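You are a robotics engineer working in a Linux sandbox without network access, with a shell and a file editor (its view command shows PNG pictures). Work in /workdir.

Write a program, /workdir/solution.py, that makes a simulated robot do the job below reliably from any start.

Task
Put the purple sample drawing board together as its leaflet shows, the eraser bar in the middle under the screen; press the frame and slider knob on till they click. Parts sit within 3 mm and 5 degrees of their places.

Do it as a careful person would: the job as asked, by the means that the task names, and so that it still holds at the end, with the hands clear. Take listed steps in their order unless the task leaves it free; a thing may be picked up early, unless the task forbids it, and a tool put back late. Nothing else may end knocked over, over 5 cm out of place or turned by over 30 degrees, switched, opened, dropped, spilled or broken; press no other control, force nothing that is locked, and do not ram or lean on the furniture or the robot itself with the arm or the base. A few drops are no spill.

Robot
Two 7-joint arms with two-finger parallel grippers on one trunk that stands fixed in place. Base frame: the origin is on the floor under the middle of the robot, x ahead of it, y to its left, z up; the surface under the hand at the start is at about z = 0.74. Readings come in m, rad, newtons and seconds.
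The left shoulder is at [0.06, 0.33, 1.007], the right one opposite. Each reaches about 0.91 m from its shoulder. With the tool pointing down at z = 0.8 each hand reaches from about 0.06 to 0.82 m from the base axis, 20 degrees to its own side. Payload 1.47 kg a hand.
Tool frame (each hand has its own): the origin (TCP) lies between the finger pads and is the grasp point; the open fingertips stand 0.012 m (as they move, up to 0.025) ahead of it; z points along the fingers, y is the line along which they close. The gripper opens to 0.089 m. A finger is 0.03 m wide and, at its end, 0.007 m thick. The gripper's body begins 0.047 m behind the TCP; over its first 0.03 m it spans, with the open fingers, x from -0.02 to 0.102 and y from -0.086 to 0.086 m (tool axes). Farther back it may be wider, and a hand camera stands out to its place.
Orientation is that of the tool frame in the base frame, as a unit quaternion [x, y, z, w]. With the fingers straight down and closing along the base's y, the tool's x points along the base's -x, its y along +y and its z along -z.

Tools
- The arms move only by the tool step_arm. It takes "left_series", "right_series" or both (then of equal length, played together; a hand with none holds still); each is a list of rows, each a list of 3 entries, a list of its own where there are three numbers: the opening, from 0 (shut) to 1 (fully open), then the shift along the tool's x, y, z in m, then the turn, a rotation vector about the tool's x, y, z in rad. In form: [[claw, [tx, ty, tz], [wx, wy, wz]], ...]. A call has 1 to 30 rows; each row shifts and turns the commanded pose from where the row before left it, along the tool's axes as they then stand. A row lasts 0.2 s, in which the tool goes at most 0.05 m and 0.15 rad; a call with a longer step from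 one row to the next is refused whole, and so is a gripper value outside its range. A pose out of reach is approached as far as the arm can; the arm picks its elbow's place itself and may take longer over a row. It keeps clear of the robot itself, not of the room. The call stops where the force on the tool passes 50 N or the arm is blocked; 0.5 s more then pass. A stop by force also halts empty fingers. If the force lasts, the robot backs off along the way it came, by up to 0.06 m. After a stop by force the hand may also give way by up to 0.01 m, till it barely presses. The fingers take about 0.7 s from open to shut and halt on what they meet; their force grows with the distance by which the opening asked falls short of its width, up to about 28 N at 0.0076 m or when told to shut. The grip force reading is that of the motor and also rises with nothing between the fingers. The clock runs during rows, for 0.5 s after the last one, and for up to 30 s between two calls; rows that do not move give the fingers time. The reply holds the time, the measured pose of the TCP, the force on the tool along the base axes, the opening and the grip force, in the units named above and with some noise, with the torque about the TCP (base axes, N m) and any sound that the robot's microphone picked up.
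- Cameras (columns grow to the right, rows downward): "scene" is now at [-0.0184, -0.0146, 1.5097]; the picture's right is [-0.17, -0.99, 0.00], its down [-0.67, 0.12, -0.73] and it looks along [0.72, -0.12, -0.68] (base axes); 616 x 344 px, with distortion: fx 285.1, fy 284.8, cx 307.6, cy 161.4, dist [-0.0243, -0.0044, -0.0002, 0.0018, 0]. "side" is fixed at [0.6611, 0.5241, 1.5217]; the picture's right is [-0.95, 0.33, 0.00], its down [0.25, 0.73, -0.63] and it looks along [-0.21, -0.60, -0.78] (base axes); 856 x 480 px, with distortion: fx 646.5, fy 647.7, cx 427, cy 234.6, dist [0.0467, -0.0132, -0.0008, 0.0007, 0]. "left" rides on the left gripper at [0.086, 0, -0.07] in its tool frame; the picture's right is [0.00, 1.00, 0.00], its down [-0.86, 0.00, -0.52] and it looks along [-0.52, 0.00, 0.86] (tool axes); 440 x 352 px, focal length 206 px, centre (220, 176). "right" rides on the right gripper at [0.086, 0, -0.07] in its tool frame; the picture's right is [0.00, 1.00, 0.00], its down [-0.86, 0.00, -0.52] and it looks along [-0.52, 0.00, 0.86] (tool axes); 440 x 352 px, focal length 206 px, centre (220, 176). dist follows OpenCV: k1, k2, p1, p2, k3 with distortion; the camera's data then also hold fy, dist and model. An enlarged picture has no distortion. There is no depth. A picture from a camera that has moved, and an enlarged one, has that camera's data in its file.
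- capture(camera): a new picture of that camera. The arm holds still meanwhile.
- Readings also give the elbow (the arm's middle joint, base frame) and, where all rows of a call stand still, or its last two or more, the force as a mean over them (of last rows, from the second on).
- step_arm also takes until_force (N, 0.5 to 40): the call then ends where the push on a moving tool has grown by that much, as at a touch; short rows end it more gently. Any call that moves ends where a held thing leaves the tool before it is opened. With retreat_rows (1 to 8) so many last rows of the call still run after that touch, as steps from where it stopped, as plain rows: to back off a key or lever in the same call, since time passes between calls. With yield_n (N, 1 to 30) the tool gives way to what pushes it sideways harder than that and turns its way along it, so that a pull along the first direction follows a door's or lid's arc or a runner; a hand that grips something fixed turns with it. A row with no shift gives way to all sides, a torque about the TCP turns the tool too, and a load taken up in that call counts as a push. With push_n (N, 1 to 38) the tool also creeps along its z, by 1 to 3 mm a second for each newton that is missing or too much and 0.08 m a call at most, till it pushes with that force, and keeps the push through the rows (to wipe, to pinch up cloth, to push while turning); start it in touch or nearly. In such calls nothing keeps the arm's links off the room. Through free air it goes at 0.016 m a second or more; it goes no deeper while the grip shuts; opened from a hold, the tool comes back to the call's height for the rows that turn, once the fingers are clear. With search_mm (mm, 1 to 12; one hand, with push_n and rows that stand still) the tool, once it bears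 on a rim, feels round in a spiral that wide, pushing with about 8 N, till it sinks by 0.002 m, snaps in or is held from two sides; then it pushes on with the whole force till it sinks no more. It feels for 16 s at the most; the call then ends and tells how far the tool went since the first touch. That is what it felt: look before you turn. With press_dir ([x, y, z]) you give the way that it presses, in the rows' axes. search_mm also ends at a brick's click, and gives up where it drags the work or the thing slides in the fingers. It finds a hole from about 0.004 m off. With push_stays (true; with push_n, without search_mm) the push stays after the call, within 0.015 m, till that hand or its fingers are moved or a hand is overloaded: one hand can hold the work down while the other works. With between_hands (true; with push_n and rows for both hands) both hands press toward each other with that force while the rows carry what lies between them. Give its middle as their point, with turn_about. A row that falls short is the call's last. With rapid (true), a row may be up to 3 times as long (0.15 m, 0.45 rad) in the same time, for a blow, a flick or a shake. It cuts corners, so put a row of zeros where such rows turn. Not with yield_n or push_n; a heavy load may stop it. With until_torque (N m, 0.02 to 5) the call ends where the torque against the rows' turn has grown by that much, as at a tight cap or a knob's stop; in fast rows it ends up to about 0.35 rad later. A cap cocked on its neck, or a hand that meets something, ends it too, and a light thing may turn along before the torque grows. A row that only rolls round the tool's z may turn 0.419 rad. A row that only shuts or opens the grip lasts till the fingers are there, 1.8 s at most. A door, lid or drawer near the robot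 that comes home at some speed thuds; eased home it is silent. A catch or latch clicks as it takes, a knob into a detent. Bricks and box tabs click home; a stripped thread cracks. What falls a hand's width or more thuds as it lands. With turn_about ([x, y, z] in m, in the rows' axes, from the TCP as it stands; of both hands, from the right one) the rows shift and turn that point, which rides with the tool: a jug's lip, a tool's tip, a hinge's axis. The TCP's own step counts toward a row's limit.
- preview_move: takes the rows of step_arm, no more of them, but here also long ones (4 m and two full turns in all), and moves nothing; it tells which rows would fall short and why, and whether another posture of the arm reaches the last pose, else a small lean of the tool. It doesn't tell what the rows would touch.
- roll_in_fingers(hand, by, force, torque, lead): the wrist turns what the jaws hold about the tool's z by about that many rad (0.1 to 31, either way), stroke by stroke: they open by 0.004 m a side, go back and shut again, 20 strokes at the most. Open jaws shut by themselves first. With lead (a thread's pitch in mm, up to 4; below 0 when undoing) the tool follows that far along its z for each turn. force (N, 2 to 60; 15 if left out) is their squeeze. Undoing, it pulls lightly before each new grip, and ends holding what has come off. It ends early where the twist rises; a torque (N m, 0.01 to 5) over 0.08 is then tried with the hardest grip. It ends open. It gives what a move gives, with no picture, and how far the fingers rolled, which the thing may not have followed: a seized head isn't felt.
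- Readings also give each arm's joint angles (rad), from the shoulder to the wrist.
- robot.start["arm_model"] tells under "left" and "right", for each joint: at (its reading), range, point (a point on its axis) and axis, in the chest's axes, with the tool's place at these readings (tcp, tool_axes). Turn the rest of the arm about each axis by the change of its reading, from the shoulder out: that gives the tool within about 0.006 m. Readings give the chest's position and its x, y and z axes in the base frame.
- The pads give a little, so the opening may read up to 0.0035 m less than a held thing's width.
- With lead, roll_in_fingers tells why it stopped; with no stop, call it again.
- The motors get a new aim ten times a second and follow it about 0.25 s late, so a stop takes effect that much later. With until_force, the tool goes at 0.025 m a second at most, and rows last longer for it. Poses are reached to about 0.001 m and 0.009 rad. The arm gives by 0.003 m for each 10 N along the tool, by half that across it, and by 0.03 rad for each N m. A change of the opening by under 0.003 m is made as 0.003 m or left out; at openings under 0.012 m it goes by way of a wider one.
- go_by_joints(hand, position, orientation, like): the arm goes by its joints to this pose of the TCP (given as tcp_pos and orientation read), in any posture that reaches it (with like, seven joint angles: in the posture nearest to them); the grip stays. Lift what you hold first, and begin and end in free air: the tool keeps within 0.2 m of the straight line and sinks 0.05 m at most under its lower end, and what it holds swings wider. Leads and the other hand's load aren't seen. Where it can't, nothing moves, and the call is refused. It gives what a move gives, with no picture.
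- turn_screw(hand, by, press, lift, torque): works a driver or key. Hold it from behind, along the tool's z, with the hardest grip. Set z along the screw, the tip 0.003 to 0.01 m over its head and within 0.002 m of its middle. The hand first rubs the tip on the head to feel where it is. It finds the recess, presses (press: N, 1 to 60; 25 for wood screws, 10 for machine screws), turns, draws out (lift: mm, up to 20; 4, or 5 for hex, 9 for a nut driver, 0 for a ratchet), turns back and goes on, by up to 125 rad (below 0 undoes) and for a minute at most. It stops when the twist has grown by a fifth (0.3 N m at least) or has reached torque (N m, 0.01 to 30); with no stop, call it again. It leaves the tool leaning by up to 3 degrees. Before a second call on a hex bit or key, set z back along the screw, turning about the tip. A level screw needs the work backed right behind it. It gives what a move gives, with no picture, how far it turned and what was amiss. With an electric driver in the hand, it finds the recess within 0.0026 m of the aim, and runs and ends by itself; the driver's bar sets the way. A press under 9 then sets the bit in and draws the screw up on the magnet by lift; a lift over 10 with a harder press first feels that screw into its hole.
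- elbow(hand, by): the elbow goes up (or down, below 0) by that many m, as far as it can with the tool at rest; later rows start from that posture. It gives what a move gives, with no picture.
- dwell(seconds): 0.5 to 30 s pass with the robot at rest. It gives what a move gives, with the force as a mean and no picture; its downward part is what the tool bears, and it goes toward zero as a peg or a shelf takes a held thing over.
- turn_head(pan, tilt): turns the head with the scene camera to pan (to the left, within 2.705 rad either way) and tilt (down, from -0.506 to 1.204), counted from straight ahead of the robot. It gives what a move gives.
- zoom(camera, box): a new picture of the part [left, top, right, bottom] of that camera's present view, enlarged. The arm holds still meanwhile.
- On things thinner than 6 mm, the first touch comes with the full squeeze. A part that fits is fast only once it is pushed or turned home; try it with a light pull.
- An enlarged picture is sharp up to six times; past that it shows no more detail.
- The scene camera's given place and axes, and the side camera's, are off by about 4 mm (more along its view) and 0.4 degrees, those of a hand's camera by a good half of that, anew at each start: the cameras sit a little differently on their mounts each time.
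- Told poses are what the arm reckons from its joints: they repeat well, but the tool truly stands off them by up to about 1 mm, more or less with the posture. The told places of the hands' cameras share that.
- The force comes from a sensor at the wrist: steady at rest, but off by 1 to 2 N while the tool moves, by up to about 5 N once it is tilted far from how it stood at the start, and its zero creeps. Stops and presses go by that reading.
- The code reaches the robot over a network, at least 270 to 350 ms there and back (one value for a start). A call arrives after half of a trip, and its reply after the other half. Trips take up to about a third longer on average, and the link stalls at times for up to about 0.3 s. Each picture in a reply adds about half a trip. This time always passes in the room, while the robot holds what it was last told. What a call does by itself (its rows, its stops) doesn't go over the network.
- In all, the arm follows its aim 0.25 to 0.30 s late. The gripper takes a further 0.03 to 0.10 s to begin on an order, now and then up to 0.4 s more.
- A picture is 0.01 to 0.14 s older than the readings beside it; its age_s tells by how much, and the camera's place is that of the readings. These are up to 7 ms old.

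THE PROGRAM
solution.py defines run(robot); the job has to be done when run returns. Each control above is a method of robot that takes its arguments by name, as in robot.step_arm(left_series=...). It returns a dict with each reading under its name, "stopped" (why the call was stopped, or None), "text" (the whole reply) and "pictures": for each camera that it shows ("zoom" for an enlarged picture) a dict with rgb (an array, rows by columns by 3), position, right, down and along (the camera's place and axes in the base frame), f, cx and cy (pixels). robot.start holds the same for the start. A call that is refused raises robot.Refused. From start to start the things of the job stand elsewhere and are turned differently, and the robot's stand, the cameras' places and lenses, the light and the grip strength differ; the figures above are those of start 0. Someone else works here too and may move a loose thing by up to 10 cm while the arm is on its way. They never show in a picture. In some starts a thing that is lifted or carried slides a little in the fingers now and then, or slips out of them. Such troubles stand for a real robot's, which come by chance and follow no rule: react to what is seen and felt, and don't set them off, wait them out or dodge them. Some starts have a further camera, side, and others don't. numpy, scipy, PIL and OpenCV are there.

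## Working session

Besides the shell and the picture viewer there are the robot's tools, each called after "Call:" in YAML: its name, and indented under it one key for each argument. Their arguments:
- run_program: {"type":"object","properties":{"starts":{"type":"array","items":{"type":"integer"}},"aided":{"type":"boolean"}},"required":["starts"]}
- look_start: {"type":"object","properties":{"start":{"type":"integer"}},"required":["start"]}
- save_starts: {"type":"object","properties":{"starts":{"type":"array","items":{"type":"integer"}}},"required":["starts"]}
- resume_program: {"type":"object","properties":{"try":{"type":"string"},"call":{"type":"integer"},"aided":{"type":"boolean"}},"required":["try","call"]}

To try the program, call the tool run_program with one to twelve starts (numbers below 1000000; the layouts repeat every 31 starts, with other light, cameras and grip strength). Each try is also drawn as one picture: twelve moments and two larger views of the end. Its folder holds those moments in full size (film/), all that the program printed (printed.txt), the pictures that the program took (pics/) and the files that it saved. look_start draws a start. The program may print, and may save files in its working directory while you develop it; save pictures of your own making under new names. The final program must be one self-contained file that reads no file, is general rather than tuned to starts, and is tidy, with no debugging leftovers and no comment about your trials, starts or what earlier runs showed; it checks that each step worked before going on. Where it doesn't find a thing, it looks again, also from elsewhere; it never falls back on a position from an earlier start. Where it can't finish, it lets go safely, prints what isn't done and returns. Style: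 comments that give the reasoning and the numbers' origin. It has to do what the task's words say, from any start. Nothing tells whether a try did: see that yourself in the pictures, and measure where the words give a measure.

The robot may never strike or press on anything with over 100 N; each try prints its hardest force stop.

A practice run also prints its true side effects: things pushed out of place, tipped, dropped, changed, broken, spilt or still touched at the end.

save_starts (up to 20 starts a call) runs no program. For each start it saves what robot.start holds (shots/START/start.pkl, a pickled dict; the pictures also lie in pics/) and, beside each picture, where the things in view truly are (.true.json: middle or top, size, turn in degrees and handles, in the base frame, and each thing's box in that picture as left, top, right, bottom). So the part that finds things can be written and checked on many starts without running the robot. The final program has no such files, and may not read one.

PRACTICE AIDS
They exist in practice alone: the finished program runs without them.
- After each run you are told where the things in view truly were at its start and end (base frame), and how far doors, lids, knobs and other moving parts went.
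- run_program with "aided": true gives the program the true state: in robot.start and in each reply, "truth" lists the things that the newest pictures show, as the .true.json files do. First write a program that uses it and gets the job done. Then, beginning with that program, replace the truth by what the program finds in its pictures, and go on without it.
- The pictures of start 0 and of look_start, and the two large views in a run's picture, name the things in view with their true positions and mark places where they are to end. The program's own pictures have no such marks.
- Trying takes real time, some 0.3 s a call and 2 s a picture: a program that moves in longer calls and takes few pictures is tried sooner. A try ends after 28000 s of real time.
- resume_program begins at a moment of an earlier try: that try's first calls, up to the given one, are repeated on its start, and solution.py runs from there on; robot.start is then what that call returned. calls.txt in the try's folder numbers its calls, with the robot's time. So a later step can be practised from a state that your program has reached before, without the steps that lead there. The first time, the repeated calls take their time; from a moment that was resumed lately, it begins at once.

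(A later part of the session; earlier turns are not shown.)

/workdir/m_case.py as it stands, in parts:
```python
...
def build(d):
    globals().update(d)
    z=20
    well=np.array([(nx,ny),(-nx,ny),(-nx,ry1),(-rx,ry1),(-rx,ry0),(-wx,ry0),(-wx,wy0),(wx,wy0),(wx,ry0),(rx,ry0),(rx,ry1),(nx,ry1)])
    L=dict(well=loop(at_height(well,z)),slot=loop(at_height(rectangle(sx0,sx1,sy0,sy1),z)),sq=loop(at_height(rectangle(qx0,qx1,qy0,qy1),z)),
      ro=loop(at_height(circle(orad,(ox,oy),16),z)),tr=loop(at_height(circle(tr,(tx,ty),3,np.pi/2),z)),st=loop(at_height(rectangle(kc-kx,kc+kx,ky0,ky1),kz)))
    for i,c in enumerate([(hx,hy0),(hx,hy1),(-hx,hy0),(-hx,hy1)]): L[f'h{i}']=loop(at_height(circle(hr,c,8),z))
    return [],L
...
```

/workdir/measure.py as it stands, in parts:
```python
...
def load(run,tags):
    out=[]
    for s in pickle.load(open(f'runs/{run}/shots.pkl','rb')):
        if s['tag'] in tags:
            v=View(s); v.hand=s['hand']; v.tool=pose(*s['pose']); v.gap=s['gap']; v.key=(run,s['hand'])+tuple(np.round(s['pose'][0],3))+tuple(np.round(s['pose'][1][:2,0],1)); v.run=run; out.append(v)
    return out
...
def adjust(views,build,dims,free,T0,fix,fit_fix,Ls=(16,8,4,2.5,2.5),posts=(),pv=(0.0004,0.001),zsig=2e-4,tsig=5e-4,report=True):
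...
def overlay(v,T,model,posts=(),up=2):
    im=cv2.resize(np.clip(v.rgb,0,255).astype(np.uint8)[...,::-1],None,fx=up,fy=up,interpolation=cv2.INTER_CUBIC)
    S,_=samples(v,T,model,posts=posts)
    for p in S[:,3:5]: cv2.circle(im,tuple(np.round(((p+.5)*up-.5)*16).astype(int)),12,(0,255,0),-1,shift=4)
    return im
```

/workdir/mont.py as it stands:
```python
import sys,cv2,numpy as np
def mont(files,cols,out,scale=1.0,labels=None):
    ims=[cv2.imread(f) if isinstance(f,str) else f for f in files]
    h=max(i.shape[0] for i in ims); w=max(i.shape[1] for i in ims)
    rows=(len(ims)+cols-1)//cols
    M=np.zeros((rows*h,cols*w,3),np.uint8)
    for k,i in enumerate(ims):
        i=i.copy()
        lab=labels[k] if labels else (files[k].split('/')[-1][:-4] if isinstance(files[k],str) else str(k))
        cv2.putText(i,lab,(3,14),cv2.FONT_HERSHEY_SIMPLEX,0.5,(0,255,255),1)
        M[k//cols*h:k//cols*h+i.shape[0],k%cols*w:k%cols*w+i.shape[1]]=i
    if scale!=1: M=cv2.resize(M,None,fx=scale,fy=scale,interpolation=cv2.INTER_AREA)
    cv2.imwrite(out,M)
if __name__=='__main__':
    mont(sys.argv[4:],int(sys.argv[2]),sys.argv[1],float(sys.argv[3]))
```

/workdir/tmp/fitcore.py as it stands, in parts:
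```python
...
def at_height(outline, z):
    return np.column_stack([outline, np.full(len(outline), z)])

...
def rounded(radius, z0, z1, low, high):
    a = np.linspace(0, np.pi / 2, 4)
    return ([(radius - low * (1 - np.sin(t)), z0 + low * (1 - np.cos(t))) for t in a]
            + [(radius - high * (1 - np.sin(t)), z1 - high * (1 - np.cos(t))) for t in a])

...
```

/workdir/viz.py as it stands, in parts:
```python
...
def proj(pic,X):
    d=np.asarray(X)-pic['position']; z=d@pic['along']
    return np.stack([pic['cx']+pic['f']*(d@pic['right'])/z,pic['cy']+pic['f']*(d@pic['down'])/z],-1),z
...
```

Call:
run_program:
  starts: [0,31,62,93]
  aided: true

```text
start 0: the program ran to its end; ended at 160 s after 109 calls; force stops 0; side effects: none; picture: runs/011_start0/film.png
truly, at the start (base frame, m): drawing board case middle [0.607, -0.09, 0.75], turned -90.0 degrees; eraser bar middle [0.501, 0.092, 0.752], turned 170.0 degrees; screen panel middle [0.726, 0.113, 0.76], turned -91.0 degrees; round shape stamp middle [0.74, 0.009, 0.751], turned 97.0 degrees; square shape stamp middle [0.509, 0.221, 0.751], turned 46.0 degrees; triangle shape stamp middle [0.48, -0.154, 0.751], turned -101.0 degrees; drawing stylus middle [0.565, 0.115, 0.761], turned -91.0 degrees; screen frame middle [0.534, -0.29, 0.748], turned -176.0 degrees; slider knob middle [0.743, -0.26, 0.747], turned 93.0 degrees; capital a sign letter middle [0.575, 0.295, 0.765], turned 170.0 degrees; parts rest middle [0.656, 0.114, 0.75], turned -91.0 degrees; capital h sign letter middle [0.56, 0.38, 0.765], turned -78.0 degrees; capital h sign letter middle [0.66, 0.27, 0.765], turned -82.0 degrees; capital b sign letter middle [0.645, 0.345, 0.765], turned -110.0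 degrees; drawing board leaflet middle [0.892, -0.1, 0.873], turned -90.0 degrees; capital t sign letter middle [0.555, 0.47, 0.765], turned -125.0 degrees
truly, at the end (base frame, m): drawing board case middle [0.607, -0.09, 0.75], turned -90.0 degrees; eraser bar middle [0.502, 0.092, 0.752], turned 170.0 degrees; screen panel middle [0.726, 0.112, 0.76], turned -91.0 degrees; round shape stamp middle [0.74, 0.009, 0.751], turned 97.0 degrees; square shape stamp middle [0.509, 0.221, 0.751], turned 46.0 degrees; triangle shape stamp middle [0.48, -0.154, 0.751], turned -101.0 degrees; drawing stylus middle [0.565, 0.115, 0.761], turned -91.0 degrees; screen frame middle [0.534, -0.29, 0.748], turned -176.0 degrees; slider knob middle [0.743, -0.26, 0.747], turned 93.0 degrees; parts rest middle [0.656, 0.114, 0.75], turned -91.0 degrees; capital a sign letter middle [0.575, 0.295, 0.765], turned 170.0 degrees; capital h sign letter middle [0.66, 0.27, 0.765], turned -82.0 degrees; ring case middle [0.44, -0.595, 0.753], turned -80.0 degrees; capital b sign letter middle [0.645, 0.345, 0.765], turned -110.0 degrees; capital h sign letter middle [0.56, 0.38, 0.765], turned -78.0 degrees; capital p sign letter middle [0.73, 0.335, 0.765], turned -165.0 degrees
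truly, parts that move: pink birthday box left side turns from 90 (shut) to 0 (open) degrees: -0 at the start, -0 to -0 on the way, -0 at the end

start 31: the program ran to its end; ended at 159 s after 109 calls; force stops 0; side effects: none; picture: runs/011_start31/film.png
truly, at the start (base frame, m): drawing board case middle [0.607, -0.09, 0.75], turned -90.0 degrees; eraser bar middle [0.501, 0.092, 0.752], turned 170.0 degrees; screen panel middle [0.726, 0.113, 0.76], turned -91.0 degrees; round shape stamp middle [0.74, 0.009, 0.751], turned 97.0 degrees; square shape stamp middle [0.509, 0.221, 0.751], turned 46.0 degrees; triangle shape stamp middle [0.48, -0.154, 0.751], turned -101.0 degrees; drawing stylus middle [0.565, 0.115, 0.761], turned -91.0 degrees; screen frame middle [0.534, -0.29, 0.748], turned -176.0 degrees; slider knob middle [0.743, -0.26, 0.747], turned 93.0 degrees; capital a sign letter middle [0.575, 0.295, 0.765], turned 170.0 degrees; parts rest middle [0.656, 0.114, 0.75], turned -91.0 degrees
truly, at the end (base frame, m): drawing board case middle [0.607, -0.09, 0.75], turned -90.0 degrees; eraser bar middle [0.503, 0.09, 0.752], turned 170.0 degrees; screen panel middle [0.73, 0.111, 0.76], turned -91.0 degrees; round shape stamp middle [0.74, 0.009, 0.751], turned 97.0 degrees; square shape stamp middle [0.509, 0.221, 0.751], turned 46.0 degrees; triangle shape stamp middle [0.48, -0.154, 0.751], turned -101.0 degrees; drawing stylus middle [0.565, 0.115, 0.761], turned -91.0 degrees; screen frame middle [0.534, -0.29, 0.748], turned -176.0 degrees; slider knob middle [0.743, -0.26, 0.747], turned 93.0 degrees; parts rest middle [0.656, 0.114, 0.75], turned -91.0 degrees; capital a sign letter middle [0.575,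 0.295, 0.765], turned 170.0 degrees; capital h sign letter middle [0.66, 0.27, 0.765], turned -82.0 degrees; ring case middle [0.44, -0.595, 0.753], turned -80.0 degrees; capital b sign letter middle [0.645, 0.345, 0.765], turned -110.0 degrees; capital h sign letter middle [0.56, 0.38, 0.765], turned -78.0 degrees; capital p sign letter middle [0.73, 0.335, 0.765], turned -165.0 degrees
truly, parts that move: pink birthday box left side turns from 90 (shut) to 0 (open) degrees: -0 at the start, -0 to -0 on the way, -0 at the end; pink birthday box left front ear turns from 90 (shut) to 0 (open) degrees: -0 at the start, -0 to -0 on the way, -0 at the end; pink birthday box left back ear turns from 90 (shut) to 0 (open) degrees: 0 at the start, 0 to 0 on the way, 0 at the end; pink birthday box left lid wing turns from 90 (shut) to 0 (open) degrees: 0 at the start, 0 to 0 on the way, 0 at the end

start 62: the program ran to its end; ended at 147 s after 103 calls; force stops 0; side effects: none; picture: runs/011_start62/film.png
truly, at the start (base frame, m): drawing board case middle [0.607, -0.09, 0.75], turned -90.0 degrees; eraser bar middle [0.501, 0.092, 0.752], turned 170.0 degrees; screen panel middle [0.726, 0.113, 0.76], turned -91.0 degrees; round shape stamp middle [0.74, 0.009, 0.751], turned 97.0 degrees; square shape stamp middle [0.509, 0.221, 0.751], turned 46.0 degrees; triangle shape stamp middle [0.48, -0.154, 0.751], turned -101.0 degrees; drawing stylus middle [0.565, 0.115, 0.761], turned -91.0 degrees; screen frame middle [0.534, -0.29, 0.748], turned -176.0 degrees; slider knob middle [0.743, -0.26, 0.747], turned 93.0 degrees; capital a sign letter middle [0.575, 0.295, 0.765], turned 170.0 degrees; parts rest middle [0.656, 0.114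, 0.75], turned -91.0 degrees; capital h sign letter middle [0.56, 0.38, 0.765], turned -78.0 degrees; capital h sign letter middle [0.66, 0.27, 0.765], turned -82.0 degrees; capital b sign letter middle [0.645, 0.345, 0.765], turned -110.0 degrees; capital t sign letter middle [0.555, 0.47, 0.765], turned -125.0 degrees
truly, at the end (base frame, m): drawing board case middle [0.607, -0.09, 0.75], turned -90.0 degrees; eraser bar middle [0.429, 0.092, 0.752], turned 171.0 degrees; screen panel middle [0.73, 0.113, 0.76], turned -91.0 degrees; round shape stamp middle [0.74, 0.009, 0.751], turned 97.0 degrees; square shape stamp middle [0.509, 0.221, 0.751], turned 46.0 degrees; triangle shape stamp middle [0.48, -0.154, 0.751], turned -101.0 degrees; drawing stylus middle [0.565, 0.115, 0.761], turned -91.0 degrees; screen frame middle [0.534, -0.29, 0.748], turned -176.0 degrees; slider knob middle [0.743, -0.26, 0.747], turned 93.0 degrees; parts rest middle [0.656, 0.114, 0.75], turned -91.0 degrees; capital a sign letter middle [0.575, 0.295, 0.765], turned 170.0 degrees; ring case middle [0.44, -0.595, 0.753], turned -80.0 degrees; capital h sign letter middle [0.66, 0.27, 0.765], turned -82.0 degrees; capital h sign letter middle [0.56, 0.38, 0.765], turned -78.0 degrees; capital b sign letter middle [0.645, 0.345, 0.765], turned -110.0 degrees; pink birthday box left side middle [0.411, -0.703, 0.741], turned to -0.0 degrees (shut 90.0, open 0.0)
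truly, parts that move: pink birthday box left side turns from 90 (shut) to 0 (open) degrees: -0 at the start, -0 to -0 on the way, -0 at the end; pink birthday box left front ear turns from 90 (shut) to 0 (open) degrees: -0 at the start, -0 to -0 on the way, -0 at the end; pink birthday box left back ear turns from 90 (shut) to 0 (open) degrees: 0 at the start, 0 to 0 on the way, 0 at the end

start 93: the program ran to its end; ended at 166 s after 109 calls; force stops 0; side effects: none; picture: runs/011_start93/film.png
truly, at the start (base frame, m): drawing board case middle [0.607, -0.09, 0.75], turned -90.0 degrees; eraser bar middle [0.501, 0.092, 0.752], turned 170.0 degrees; screen panel middle [0.726, 0.113, 0.76], turned -91.0 degrees; round shape stamp middle [0.74, 0.009, 0.751], turned 97.0 degrees; square shape stamp middle [0.509, 0.221, 0.751], turned 46.0 degrees; triangle shape stamp middle [0.48, -0.154, 0.751], turned -101.0 degrees; drawing stylus middle [0.565, 0.115, 0.761], turned -91.0 degrees; screen frame middle [0.534, -0.29, 0.748], turned -176.0 degrees; slider knob middle [0.743, -0.26, 0.747], turned 93.0 degrees; capital a sign letter middle [0.575, 0.295, 0.765], turned 170.0 degrees; capital h sign letter middle [0.56, 0.38, 0.765], turned -78.0 degrees; capital h sign letter middle [0.66, 0.27, 0.765], turned -82.0 degrees; capital b sign letter middle [0.645, 0.345, 0.765], turned -110.0 degrees; parts rest middle [0.656, 0.114, 0.75], turned -91.0 degrees; capital t sign letter middle [0.555, 0.47, 0.765], turned -125.0 degrees; capital p sign letter middle [0.73, 0.335, 0.765], turned -165.0 degrees
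truly, at the end (base frame, m): drawing board case middle [0.607, -0.09, 0.75], turned -90.0 degrees; eraser bar middle [0.501, 0.092, 0.752], turned 170.0 degrees; screen panel middle [0.724, 0.112, 0.76], turned -91.0 degrees; round shape stamp middle [0.74, 0.009, 0.751], turned 97.0 degrees; square shape stamp middle [0.509, 0.221, 0.751], turned 46.0 degrees; triangle shape stamp middle [0.48, -0.154, 0.751], turned -101.0 degrees; drawing stylus middle [0.565, 0.115, 0.761], turned -91.0 degrees; screen frame middle [0.534, -0.29, 0.748], turned -176.0 degrees; slider knob middle [0.743, -0.26, 0.747], turned 93.0 degrees; parts rest middle [0.656, 0.114, 0.75], turned -91.0 degrees; capital a sign letter middle [0.575, 0.295, 0.765], turned 170.0 degrees; capital h sign letter middle [0.66, 0.27, 0.765], turned -82.0 degrees; ring case middle [0.44, -0.595, 0.753], turned -80.0 degrees; capital b sign letter middle [0.645, 0.345, 0.765], turned -110.0 degrees; capital h sign letter middle [0.56, 0.38, 0.765], turned -78.0 degrees; capital p sign letter middle [0.73, 0.335, 0.765], turned -165.0 degrees
truly, parts that move: pink birthday box left side turns from 90 (shut) to 0 (open) degrees: -0 at the start, -0 to -0 on the way, -0 at the end; pink birthday box left front ear turns from 90 (shut) to 0 (open) degrees: -0 at the start, -0 to -0 on the way, -0 at the end; pink birthday box left back ear turns from 90 (shut) to 0 (open) degrees: 0 at the start, 0 to 0 on the way, 0 at the end
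```

```bash
cd /workdir; for d in runs/01[1-4]*; do echo $d; cut -c1-170 $d/log.txt; done
```

```text
runs/011_start0
screen panel 0.3 t=11.5 gap 0.058 27.7 dz 0.0 | 0.058 0.058 0.058 0.058 down -1.2
screen panel 1.5 t=29.0 gap 0.058 27.9 dz -0.4 | 0.058 0.058 0.058 0.058 down -0.9
screen panel 3 t=46.2 gap 0.058 27.9 dz 0.5 | 0.058 0.058 0.058 0.058 down 0.7
screen panel 0.3 t=64.1 gap 0.058 28.0 dz -0.9 | 0.058 0.058 0.058 0.058 down -0.7
screen panel 1.5 t=82.9 gap 0.058 28.1 dz 0.9 | 0.058 0.058 0.058 0.058 down 0.8
screen panel 3 t=101.2 gap 0.058 27.7 dz -0.3 | 0.058 0.058 0.058 0.058 down -0.5
eraser bar 1 t=117.8 gap 0.012 28.3 dz 0.3 | 0.012 0.012 0.012 0.012 down 2.4
eraser bar 1 t=133.2 gap 0.012 28.0 dz -0.3 | 0.012 0.012 0.012 0.012 down 0.0
eraser bar 1 t=148.8 gap 0.012 27.6 dz -0.6 | 0.012 0.012 0.012 0.012 down -0.6
runs/011_start31
screen panel 0.3 t=11.6 gap 0.058 27.9 dz 0.3 | 0.058 0.058 0.058 0.058 down -0.1
screen panel 1.5 t=28.8 gap 0.058 28.4 dz 0.3 | 0.058 0.058 0.058 0.058 down 0.1
screen panel 3 t=45.0 gap 0.058 27.2 dz -0.3 | 0.058 0.058 0.058 0.058 down -1.6
screen panel 0.3 t=62.9 gap 0.058 27.2 dz 1.1 | 0.058 0.058 0.058 0.058 down 1.2
screen panel 1.5 t=78.9 gap 0.058 27.4 dz -0.5 | 0.058 0.058 0.058 0.058 down -0.6
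screen panel 3 t=96.8 gap 0.058 27.9 dz 0.7 | 0.058 0.058 0.058 0.058 down -1.0
eraser bar 1 t=114.3 gap 0.012 27.6 dz 0.9 | 0.012 0.012 0.012 0.012 down -0.6
eraser bar 1 t=130.9 gap 0.012 27.6 dz 0.5 | 0.012 0.012 0.012 0.012 down 0.7
eraser bar 1 t=146.9 gap 0.012 28.1 dz 0.3 | 0.012 0.012 0.012 0.012 down 0.3
runs/011_start62
screen panel 0.3 t=12.1 gap 0.058 28.2 dz 0.3 | 0.058 0.058 0.058 0.058 down -0.3
screen panel 1.5 t=30.2 gap 0.058 28.2 dz -0.2 | 0.058 0.058 0.058 0.058 down -1.5
screen panel 3 t=48.1 gap 0.058 28.1 dz 0.5 | 0.0224 LOST stopped in row 2 (
screen panel 0.3 t=59.2 gap 0.058 27.4 dz 0.1 | 0.058 0.058 0.058 0.058 down 0.2
screen panel 1.5 t=76.4 gap 0.0584 27.8 dz 0.8 | 0.0584 0.0584 0.0584 0.0584 down -0.7
screen panel 3 t=92.3 gap 0.058 28.6 dz 0.0 | 0.058 0.058 0.058 0.058 down -0.2
eraser bar 1 t=109.1 gap 0.012 26.9 dz 0.4 | 0.012 0.012 0.0 LOST stopped in row 4 (
eraser bar 1 t=121.4 gap 0.012 28.1 dz 0.5 | 0.012 0.012 0.012 0.012 down 0.2
eraser bar 1 t=136.8 gap 0.012 27.7 dz 0.5 | 0.012 0.012 0.012 0.012 down 0.2
runs/011_start93
screen panel 0.3 t=12.4 gap 0.0579 27.8 dz 0.0 | 0.0579 0.0579 0.0579 0.0579 down -1.0
screen panel 1.5 t=30.4 gap 0.0579 27.9 dz -0.3 | 0.0579 0.0579 0.0579 0.0579 down -1.0
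screen panel 3 t=47.4 gap 0.0579 27.5 dz 0.6 | 0.0579 0.0579 0.0579 0.0579 down 1.1
screen panel 0.3 t=65.5 gap 0.0579 28.0 dz -0.1 | 0.0579 0.0579 0.0579 0.0579 down 0.0
screen panel 1.5 t=84.0 gap 0.0579 27.2 dz -0.2 | 0.0579 0.0579 0.0579 0.0579 down 3.7
screen panel 3 t=101.7 gap 0.0579 28.1 dz -0.6 | 0.0579 0.0579 0.0579 0.0579 down -0.6
eraser bar 1 t=120.3 gap 0.0122 27.2 dz 0.1 | 0.0122 0.0122 0.0122 0.0122 down 0.0
eraser bar 1 t=137.5 gap 0.0122 27.9 dz 0.4 | 0.0122 0.0122 0.0122 0.0122 down 0.1
eraser bar 1 t=153.7 gap 0.0122 28.3 dz 0.3 | 0.0122 0.0122 0.0122 0.0122 down 0.1
```

```bash
cd /workdir
cat > m_case3.py <<'E'
from measure import *
from mont import mont
import m_case
d,T,F=pickle.load(open('tmp/case2.pkl','rb'))
V=load('009_start0',['drawing board case'])+load('005_start0',['case'])
for v in V: v.run='0'
ang=np.radians([0,8,15,25,35,45,52,60,70,80,90])
Q=np.array([(121.5,0),(121.2,6),(116.5,40),(114.5,47),(111,53),(106,59),(93,69),(88,71.5),(84,72),(40,72),(0,72)])
sup0=[max(Q@[np.cos(a),np.sin(a)]) for a in ang]
def outline(h,inset):
    P=[]
    for i in range(len(ang)-1):
        P.append(np.linalg.solve([[np.cos(ang[i]),np.sin(ang[i])],[np.cos(ang[i+1]),np.sin(ang[i+1])]],[h[i]-inset,h[i+1]-inset]))
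    P=np.array(P); return np.vstack([P*s for s in ((1,1),(-1,1),(1,-1),(-1,-1))])
def b(e):
    S,L=m_case.build(d); L={k:L[k] for k in('well','st')}
    h=[e[f'h{i}'] for i in range(len(ang))]
    return [np.vstack([at_height(outline(h,-r),z) for r,z in rounded(0,0,20,e['f0'],e['f1'])])],L
e={f'h{i}':s for i,s in enumerate(sup0)}; e.update(f0=2,f1=2.5)
e,T,F=adjust(V,b,e,list(e),T,F,False,Ls=(8,8,6,4,3,2.5))
print(outline([e[f'h{i}'] for i in range(len(ang))],0)[:10].round(2).tolist())
mont([overlay(V[i],T['0'],b(e),(),1) for i in (0,1,2,5,10,11,13,12)],4,'tmp/m.png',labels=['']*8)
E
python3 m_case3.py
cat > m_col.py <<'E'
import json,pickle,numpy as np,cv2,collections
from viz import proj
R=collections.defaultdict(list); G=[]
for s in range(31):
    d=pickle.load(open(f'shots/{s}/start.pkl','rb'))
    for cam in ('left','right','scene'):
        p=d['pictures'][cam]; im=p['rgb'].astype(np.float32)
        px=im.reshape(-1,3); sat=(px.max(1)-px.min(1))/(px.max(1)+1)
        g=np.median(px[(sat<0.25)&(px.max(1)>70)],0); G.append(g)
        hsv=cv2.cvtColor(im/g,cv2.COLOR_RGB2HSV)
        if cam=='scene': continue
        for t in json.load(open(f'shots/{s}/pics/000_{cam}.true.json'))['things']:
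            c=np.array(t['centre']); c[2]=t['foot_top_z'][1]-0.002; a=np.radians(t['yaw']); n=t['name']
            if n=='screen frame': c[:2]+=0.036*np.array([-np.sin(a),np.cos(a)])
            if n=='drawing board case': c[:2]+=0.078*np.array([np.cos(a),np.sin(a)])
            if n=='eraser bar': c[2]=.746
            uv,z=proj(p,c); u,v=uv.astype(int)
            if 3<u<436 and 3<v<200 and t['tilt'] in(0,13):
                w=hsv[v-2:v+3,u-2:u+3].reshape(-1,3)
                if n=='eraser bar': R['stripe'].append(w[np.argmin(w[:,2])]); w=hsv[v-6:v+7,u-6:u+7].reshape(-1,3); R['white'].append(w[np.argmax(w[:,2])])
                elif n=='screen panel' or 'rest' in n: R[n].append(np.median(w,0))
                else: R[n].append(w[np.argsort(w[:,1]*w[:,2])[-5]])
print('gain',np.percentile(G,[0,50,100],axis=0).round(),np.percentile(np.array(G)/np.mean(G,1)[:,None],[0,50,100],axis=0).round(2))
for n,v in R.items():
    if 'letter' in n or 'pink' in n or len(v)<5: continue
    v=np.array(v); 
    if 'round' in n: v[:,0]=(v[:,0]+180)%360-180
    print(n,len(v),np.percentile(v,[3,50,97],axis=0).T.round(2).tolist())
E
python3 m_col.py
```

```text
n 13364 median 0.095 in 0.96 pose dev mm/mrad [0.45 0.24 0.19 0.39 0.54 0.3 ]
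{'h0': 121.26, 'h1': 120.89, 'h2': 122.64, 'h3': 123.08, 'h4': 120.98, 'h5': 116.34, 'h6': 112.51, 'h7': 107.51, 'h8': 97.53, 'h9': 86.03, 'h10': 71.9, 'f0': 1.57, 'f1': 2.08}
0 [607.03 -90.67 739.99] -89.9 0.1
[[121.26, 5.77], [116.68, 38.39], [115.03, 44.56], [112.11, 50.81], [108.35, 56.18], [99.47, 65.06], [91.39, 71.37], [95.34, 69.09], [87.6, 71.91], [87.67, 71.9]]Traceback (most recent call last):
  File "/workdir/m_col.py", line 13, in <module>
    c=np.array(t['centre']); c[2]=t['foot_top_z'][1]-0.002; a=np.radians(t['yaw']); n=t['name']
                                  ~^^^^^^^^^^^^^^
KeyError: 'foot_top_z'
```

View /workdir/tmp/m.png

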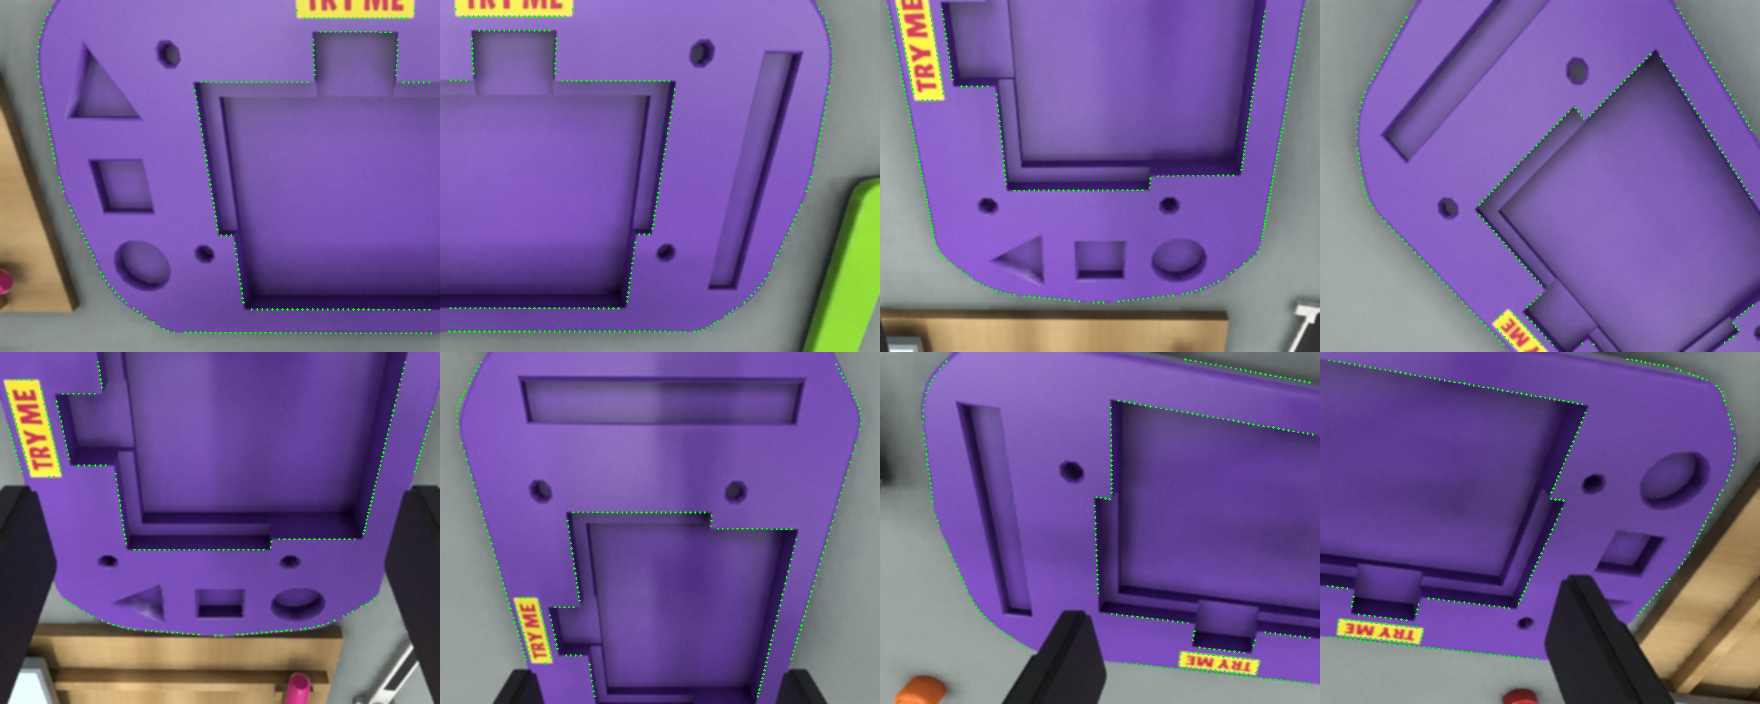

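```bash
cd /workdir && ls && cat src/a_geom.py && cat tmp/fitcore.py
```

```text
exp.py
layouts.txt
lib0.py
m_case.py
m_case2.py
m_case3.py
m_col.py
m_parts.py
measure.py
mont.py
pics
runs
shots
solution.py
src
start0
tmp
tools_layouts.py
viz.py
import itertools

import cv2
import numpy as np
from scipy.spatial.transform import Rotation

MM = 1e-3
UP = np.array([0.0, 0.0, 1.0])


# ---------------------------------------------------------------------------------------------
# Poses (4 x 4 matrices)
# ---------------------------------------------------------------------------------------------

def turn(vector):
    return cv2.Rodrigues(np.asarray(vector, float))[0]


def turn_vector(R):
    return Rotation.from_matrix(R[:3, :3]).as_rotvec()


def pose(position=(0, 0, 0), R=None, yaw=0.0):
    T = np.eye(4)
    T[:3, :3] = turn(UP * yaw) if R is None else R
    T[:3, 3] = position
    return T


def inverse(T):
    return pose(-T[:3, :3].T @ T[:3, 3], T[:3, :3].T)


def carry(T, points):
    return np.asarray(points, float) @ T[:3, :3].T + T[:3, 3]


def shifted(T, shift):
    return pose(T[:3, 3] + shift, T[:3, :3])


def nudged(T, step):
    """T shifted by step[:3] and turned by step[3:] about its own origin, both in the outer axes."""
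    return pose(T[:3, 3] + step[:3], turn(step[3:]) @ T[:3, :3])


def offset(T, reference):
    """The step that nudges reference into T."""
    return np.r_[T[:3, 3] - reference[:3, 3], turn_vector(T[:3, :3] @ reference[:3, :3].T)]


def yaw_of(T):
    return np.arctan2(T[1, 0], T[0, 0])


def tilt_of(T):
    return np.arccos(np.clip(T[2, 2], -1, 1))


def wrap(angle):
    return (angle + np.pi) % (2 * np.pi) - np.pi
def rectangle(x0, x1, y0, y1):
    return np.array([(x0, y0), (x1, y0), (x1, y1), (x0, y1)], float)

def circle(radius, centre=(0, 0), corners=32, phase=0.0):
    a = phase + np.arange(corners) * 2 * np.pi / corners
    return np.column_stack([np.cos(a), np.sin(a)]) * radius + centre

def at_height(outline, z):
    return np.column_stack([outline, np.full(len(outline), z)])

def prism(outline, z0, z1):
    return np.vstack([at_height(outline, z0), at_height(outline, z1)])

def lathe(profile, centre=(0, 0)):
    return np.vstack([at_height(circle(r, centre), z) for r, z in profile])

def rounded(radius, z0, z1, low, high):
    a = np.linspace(0, np.pi / 2, 4)
    return ([(radius - low * (1 - np.sin(t)), z0 + low * (1 - np.cos(t))) for t in a]
            + [(radius - high * (1 - np.sin(t)), z1 - high * (1 - np.cos(t))) for t in a])

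def loop(points):
    return np.stack([points, np.roll(points, -1, 0)], 1)

class View:
    def __init__(self, picture, fix=np.eye(4)):
        self.rgb = cv2.GaussianBlur(picture["rgb"].astype(np.float32), (0, 0), 0.7)
        axes = np.column_stack([picture[k] for k in ("right", "down", "along")])
        self.told = pose(picture["position"], Rotation.from_matrix(axes).as_matrix())
        self.camera = self.told @ fix
        self.f = picture["f"]
        self.centre = np.array([picture["cx"], picture["cy"]]) - 0.5
        self.size = np.array(self.rgb.shape[1::-1])
    def project(self, points, camera=None):
        p = carry(inverse(self.camera if camera is None else camera), points)
        return self.centre + self.f * p[..., :2] / np.maximum(p[..., 2:], 1e-3)
    def sample(self, image, uv):
        uv = uv.astype(np.float32)
        return cv2.remap(image, uv[..., 0], uv[..., 1], cv2.INTER_LINEAR, borderMode=cv2.BORDER_REPLICATE)
    def cover(self, solids, grow=0):
        mask = np.zeros(self.rgb.shape[:2], np.uint8)
        for s in solids:
            hull = cv2.convexHull(np.round(np.clip(self.project(s), -2e4, 2e4) * 16).astype(np.int32))
            cv2.fillConvexPoly(mask, hull, 1, shift=4)
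        return cv2.dilate(mask, np.ones((2 * grow + 1,) * 2, np.uint8)) if grow else mask

def tip_reach(g): return 0.012+np.sqrt(.055**2-(.035465-(.0888-g)/2)**2)-.042039
def finger_solids(gap):
    t=tip_reach(gap)/MM; h=gap/2/MM; out=[]
    for s in (1,-1):
        out+= [prism(rectangle(-15.5,15.5,s*h,s*(h+7)),t-40,t),prism(rectangle(-8,8,s*(h+7),s*(h+13)),t-45,t-8),
               np.vstack([at_height(rectangle(-14,14,s*(h+2),s*(h+20)),t-39),at_height(rectangle(-14,14,s*(h+2),s*(h+42)),t-62),at_height(rectangle(-14,14,s*12,s*(h+42)),-60)])]
    out.append(prism(rectangle(-24,24,-50,50),-60,-46))
    return [o*MM for o in out]
```

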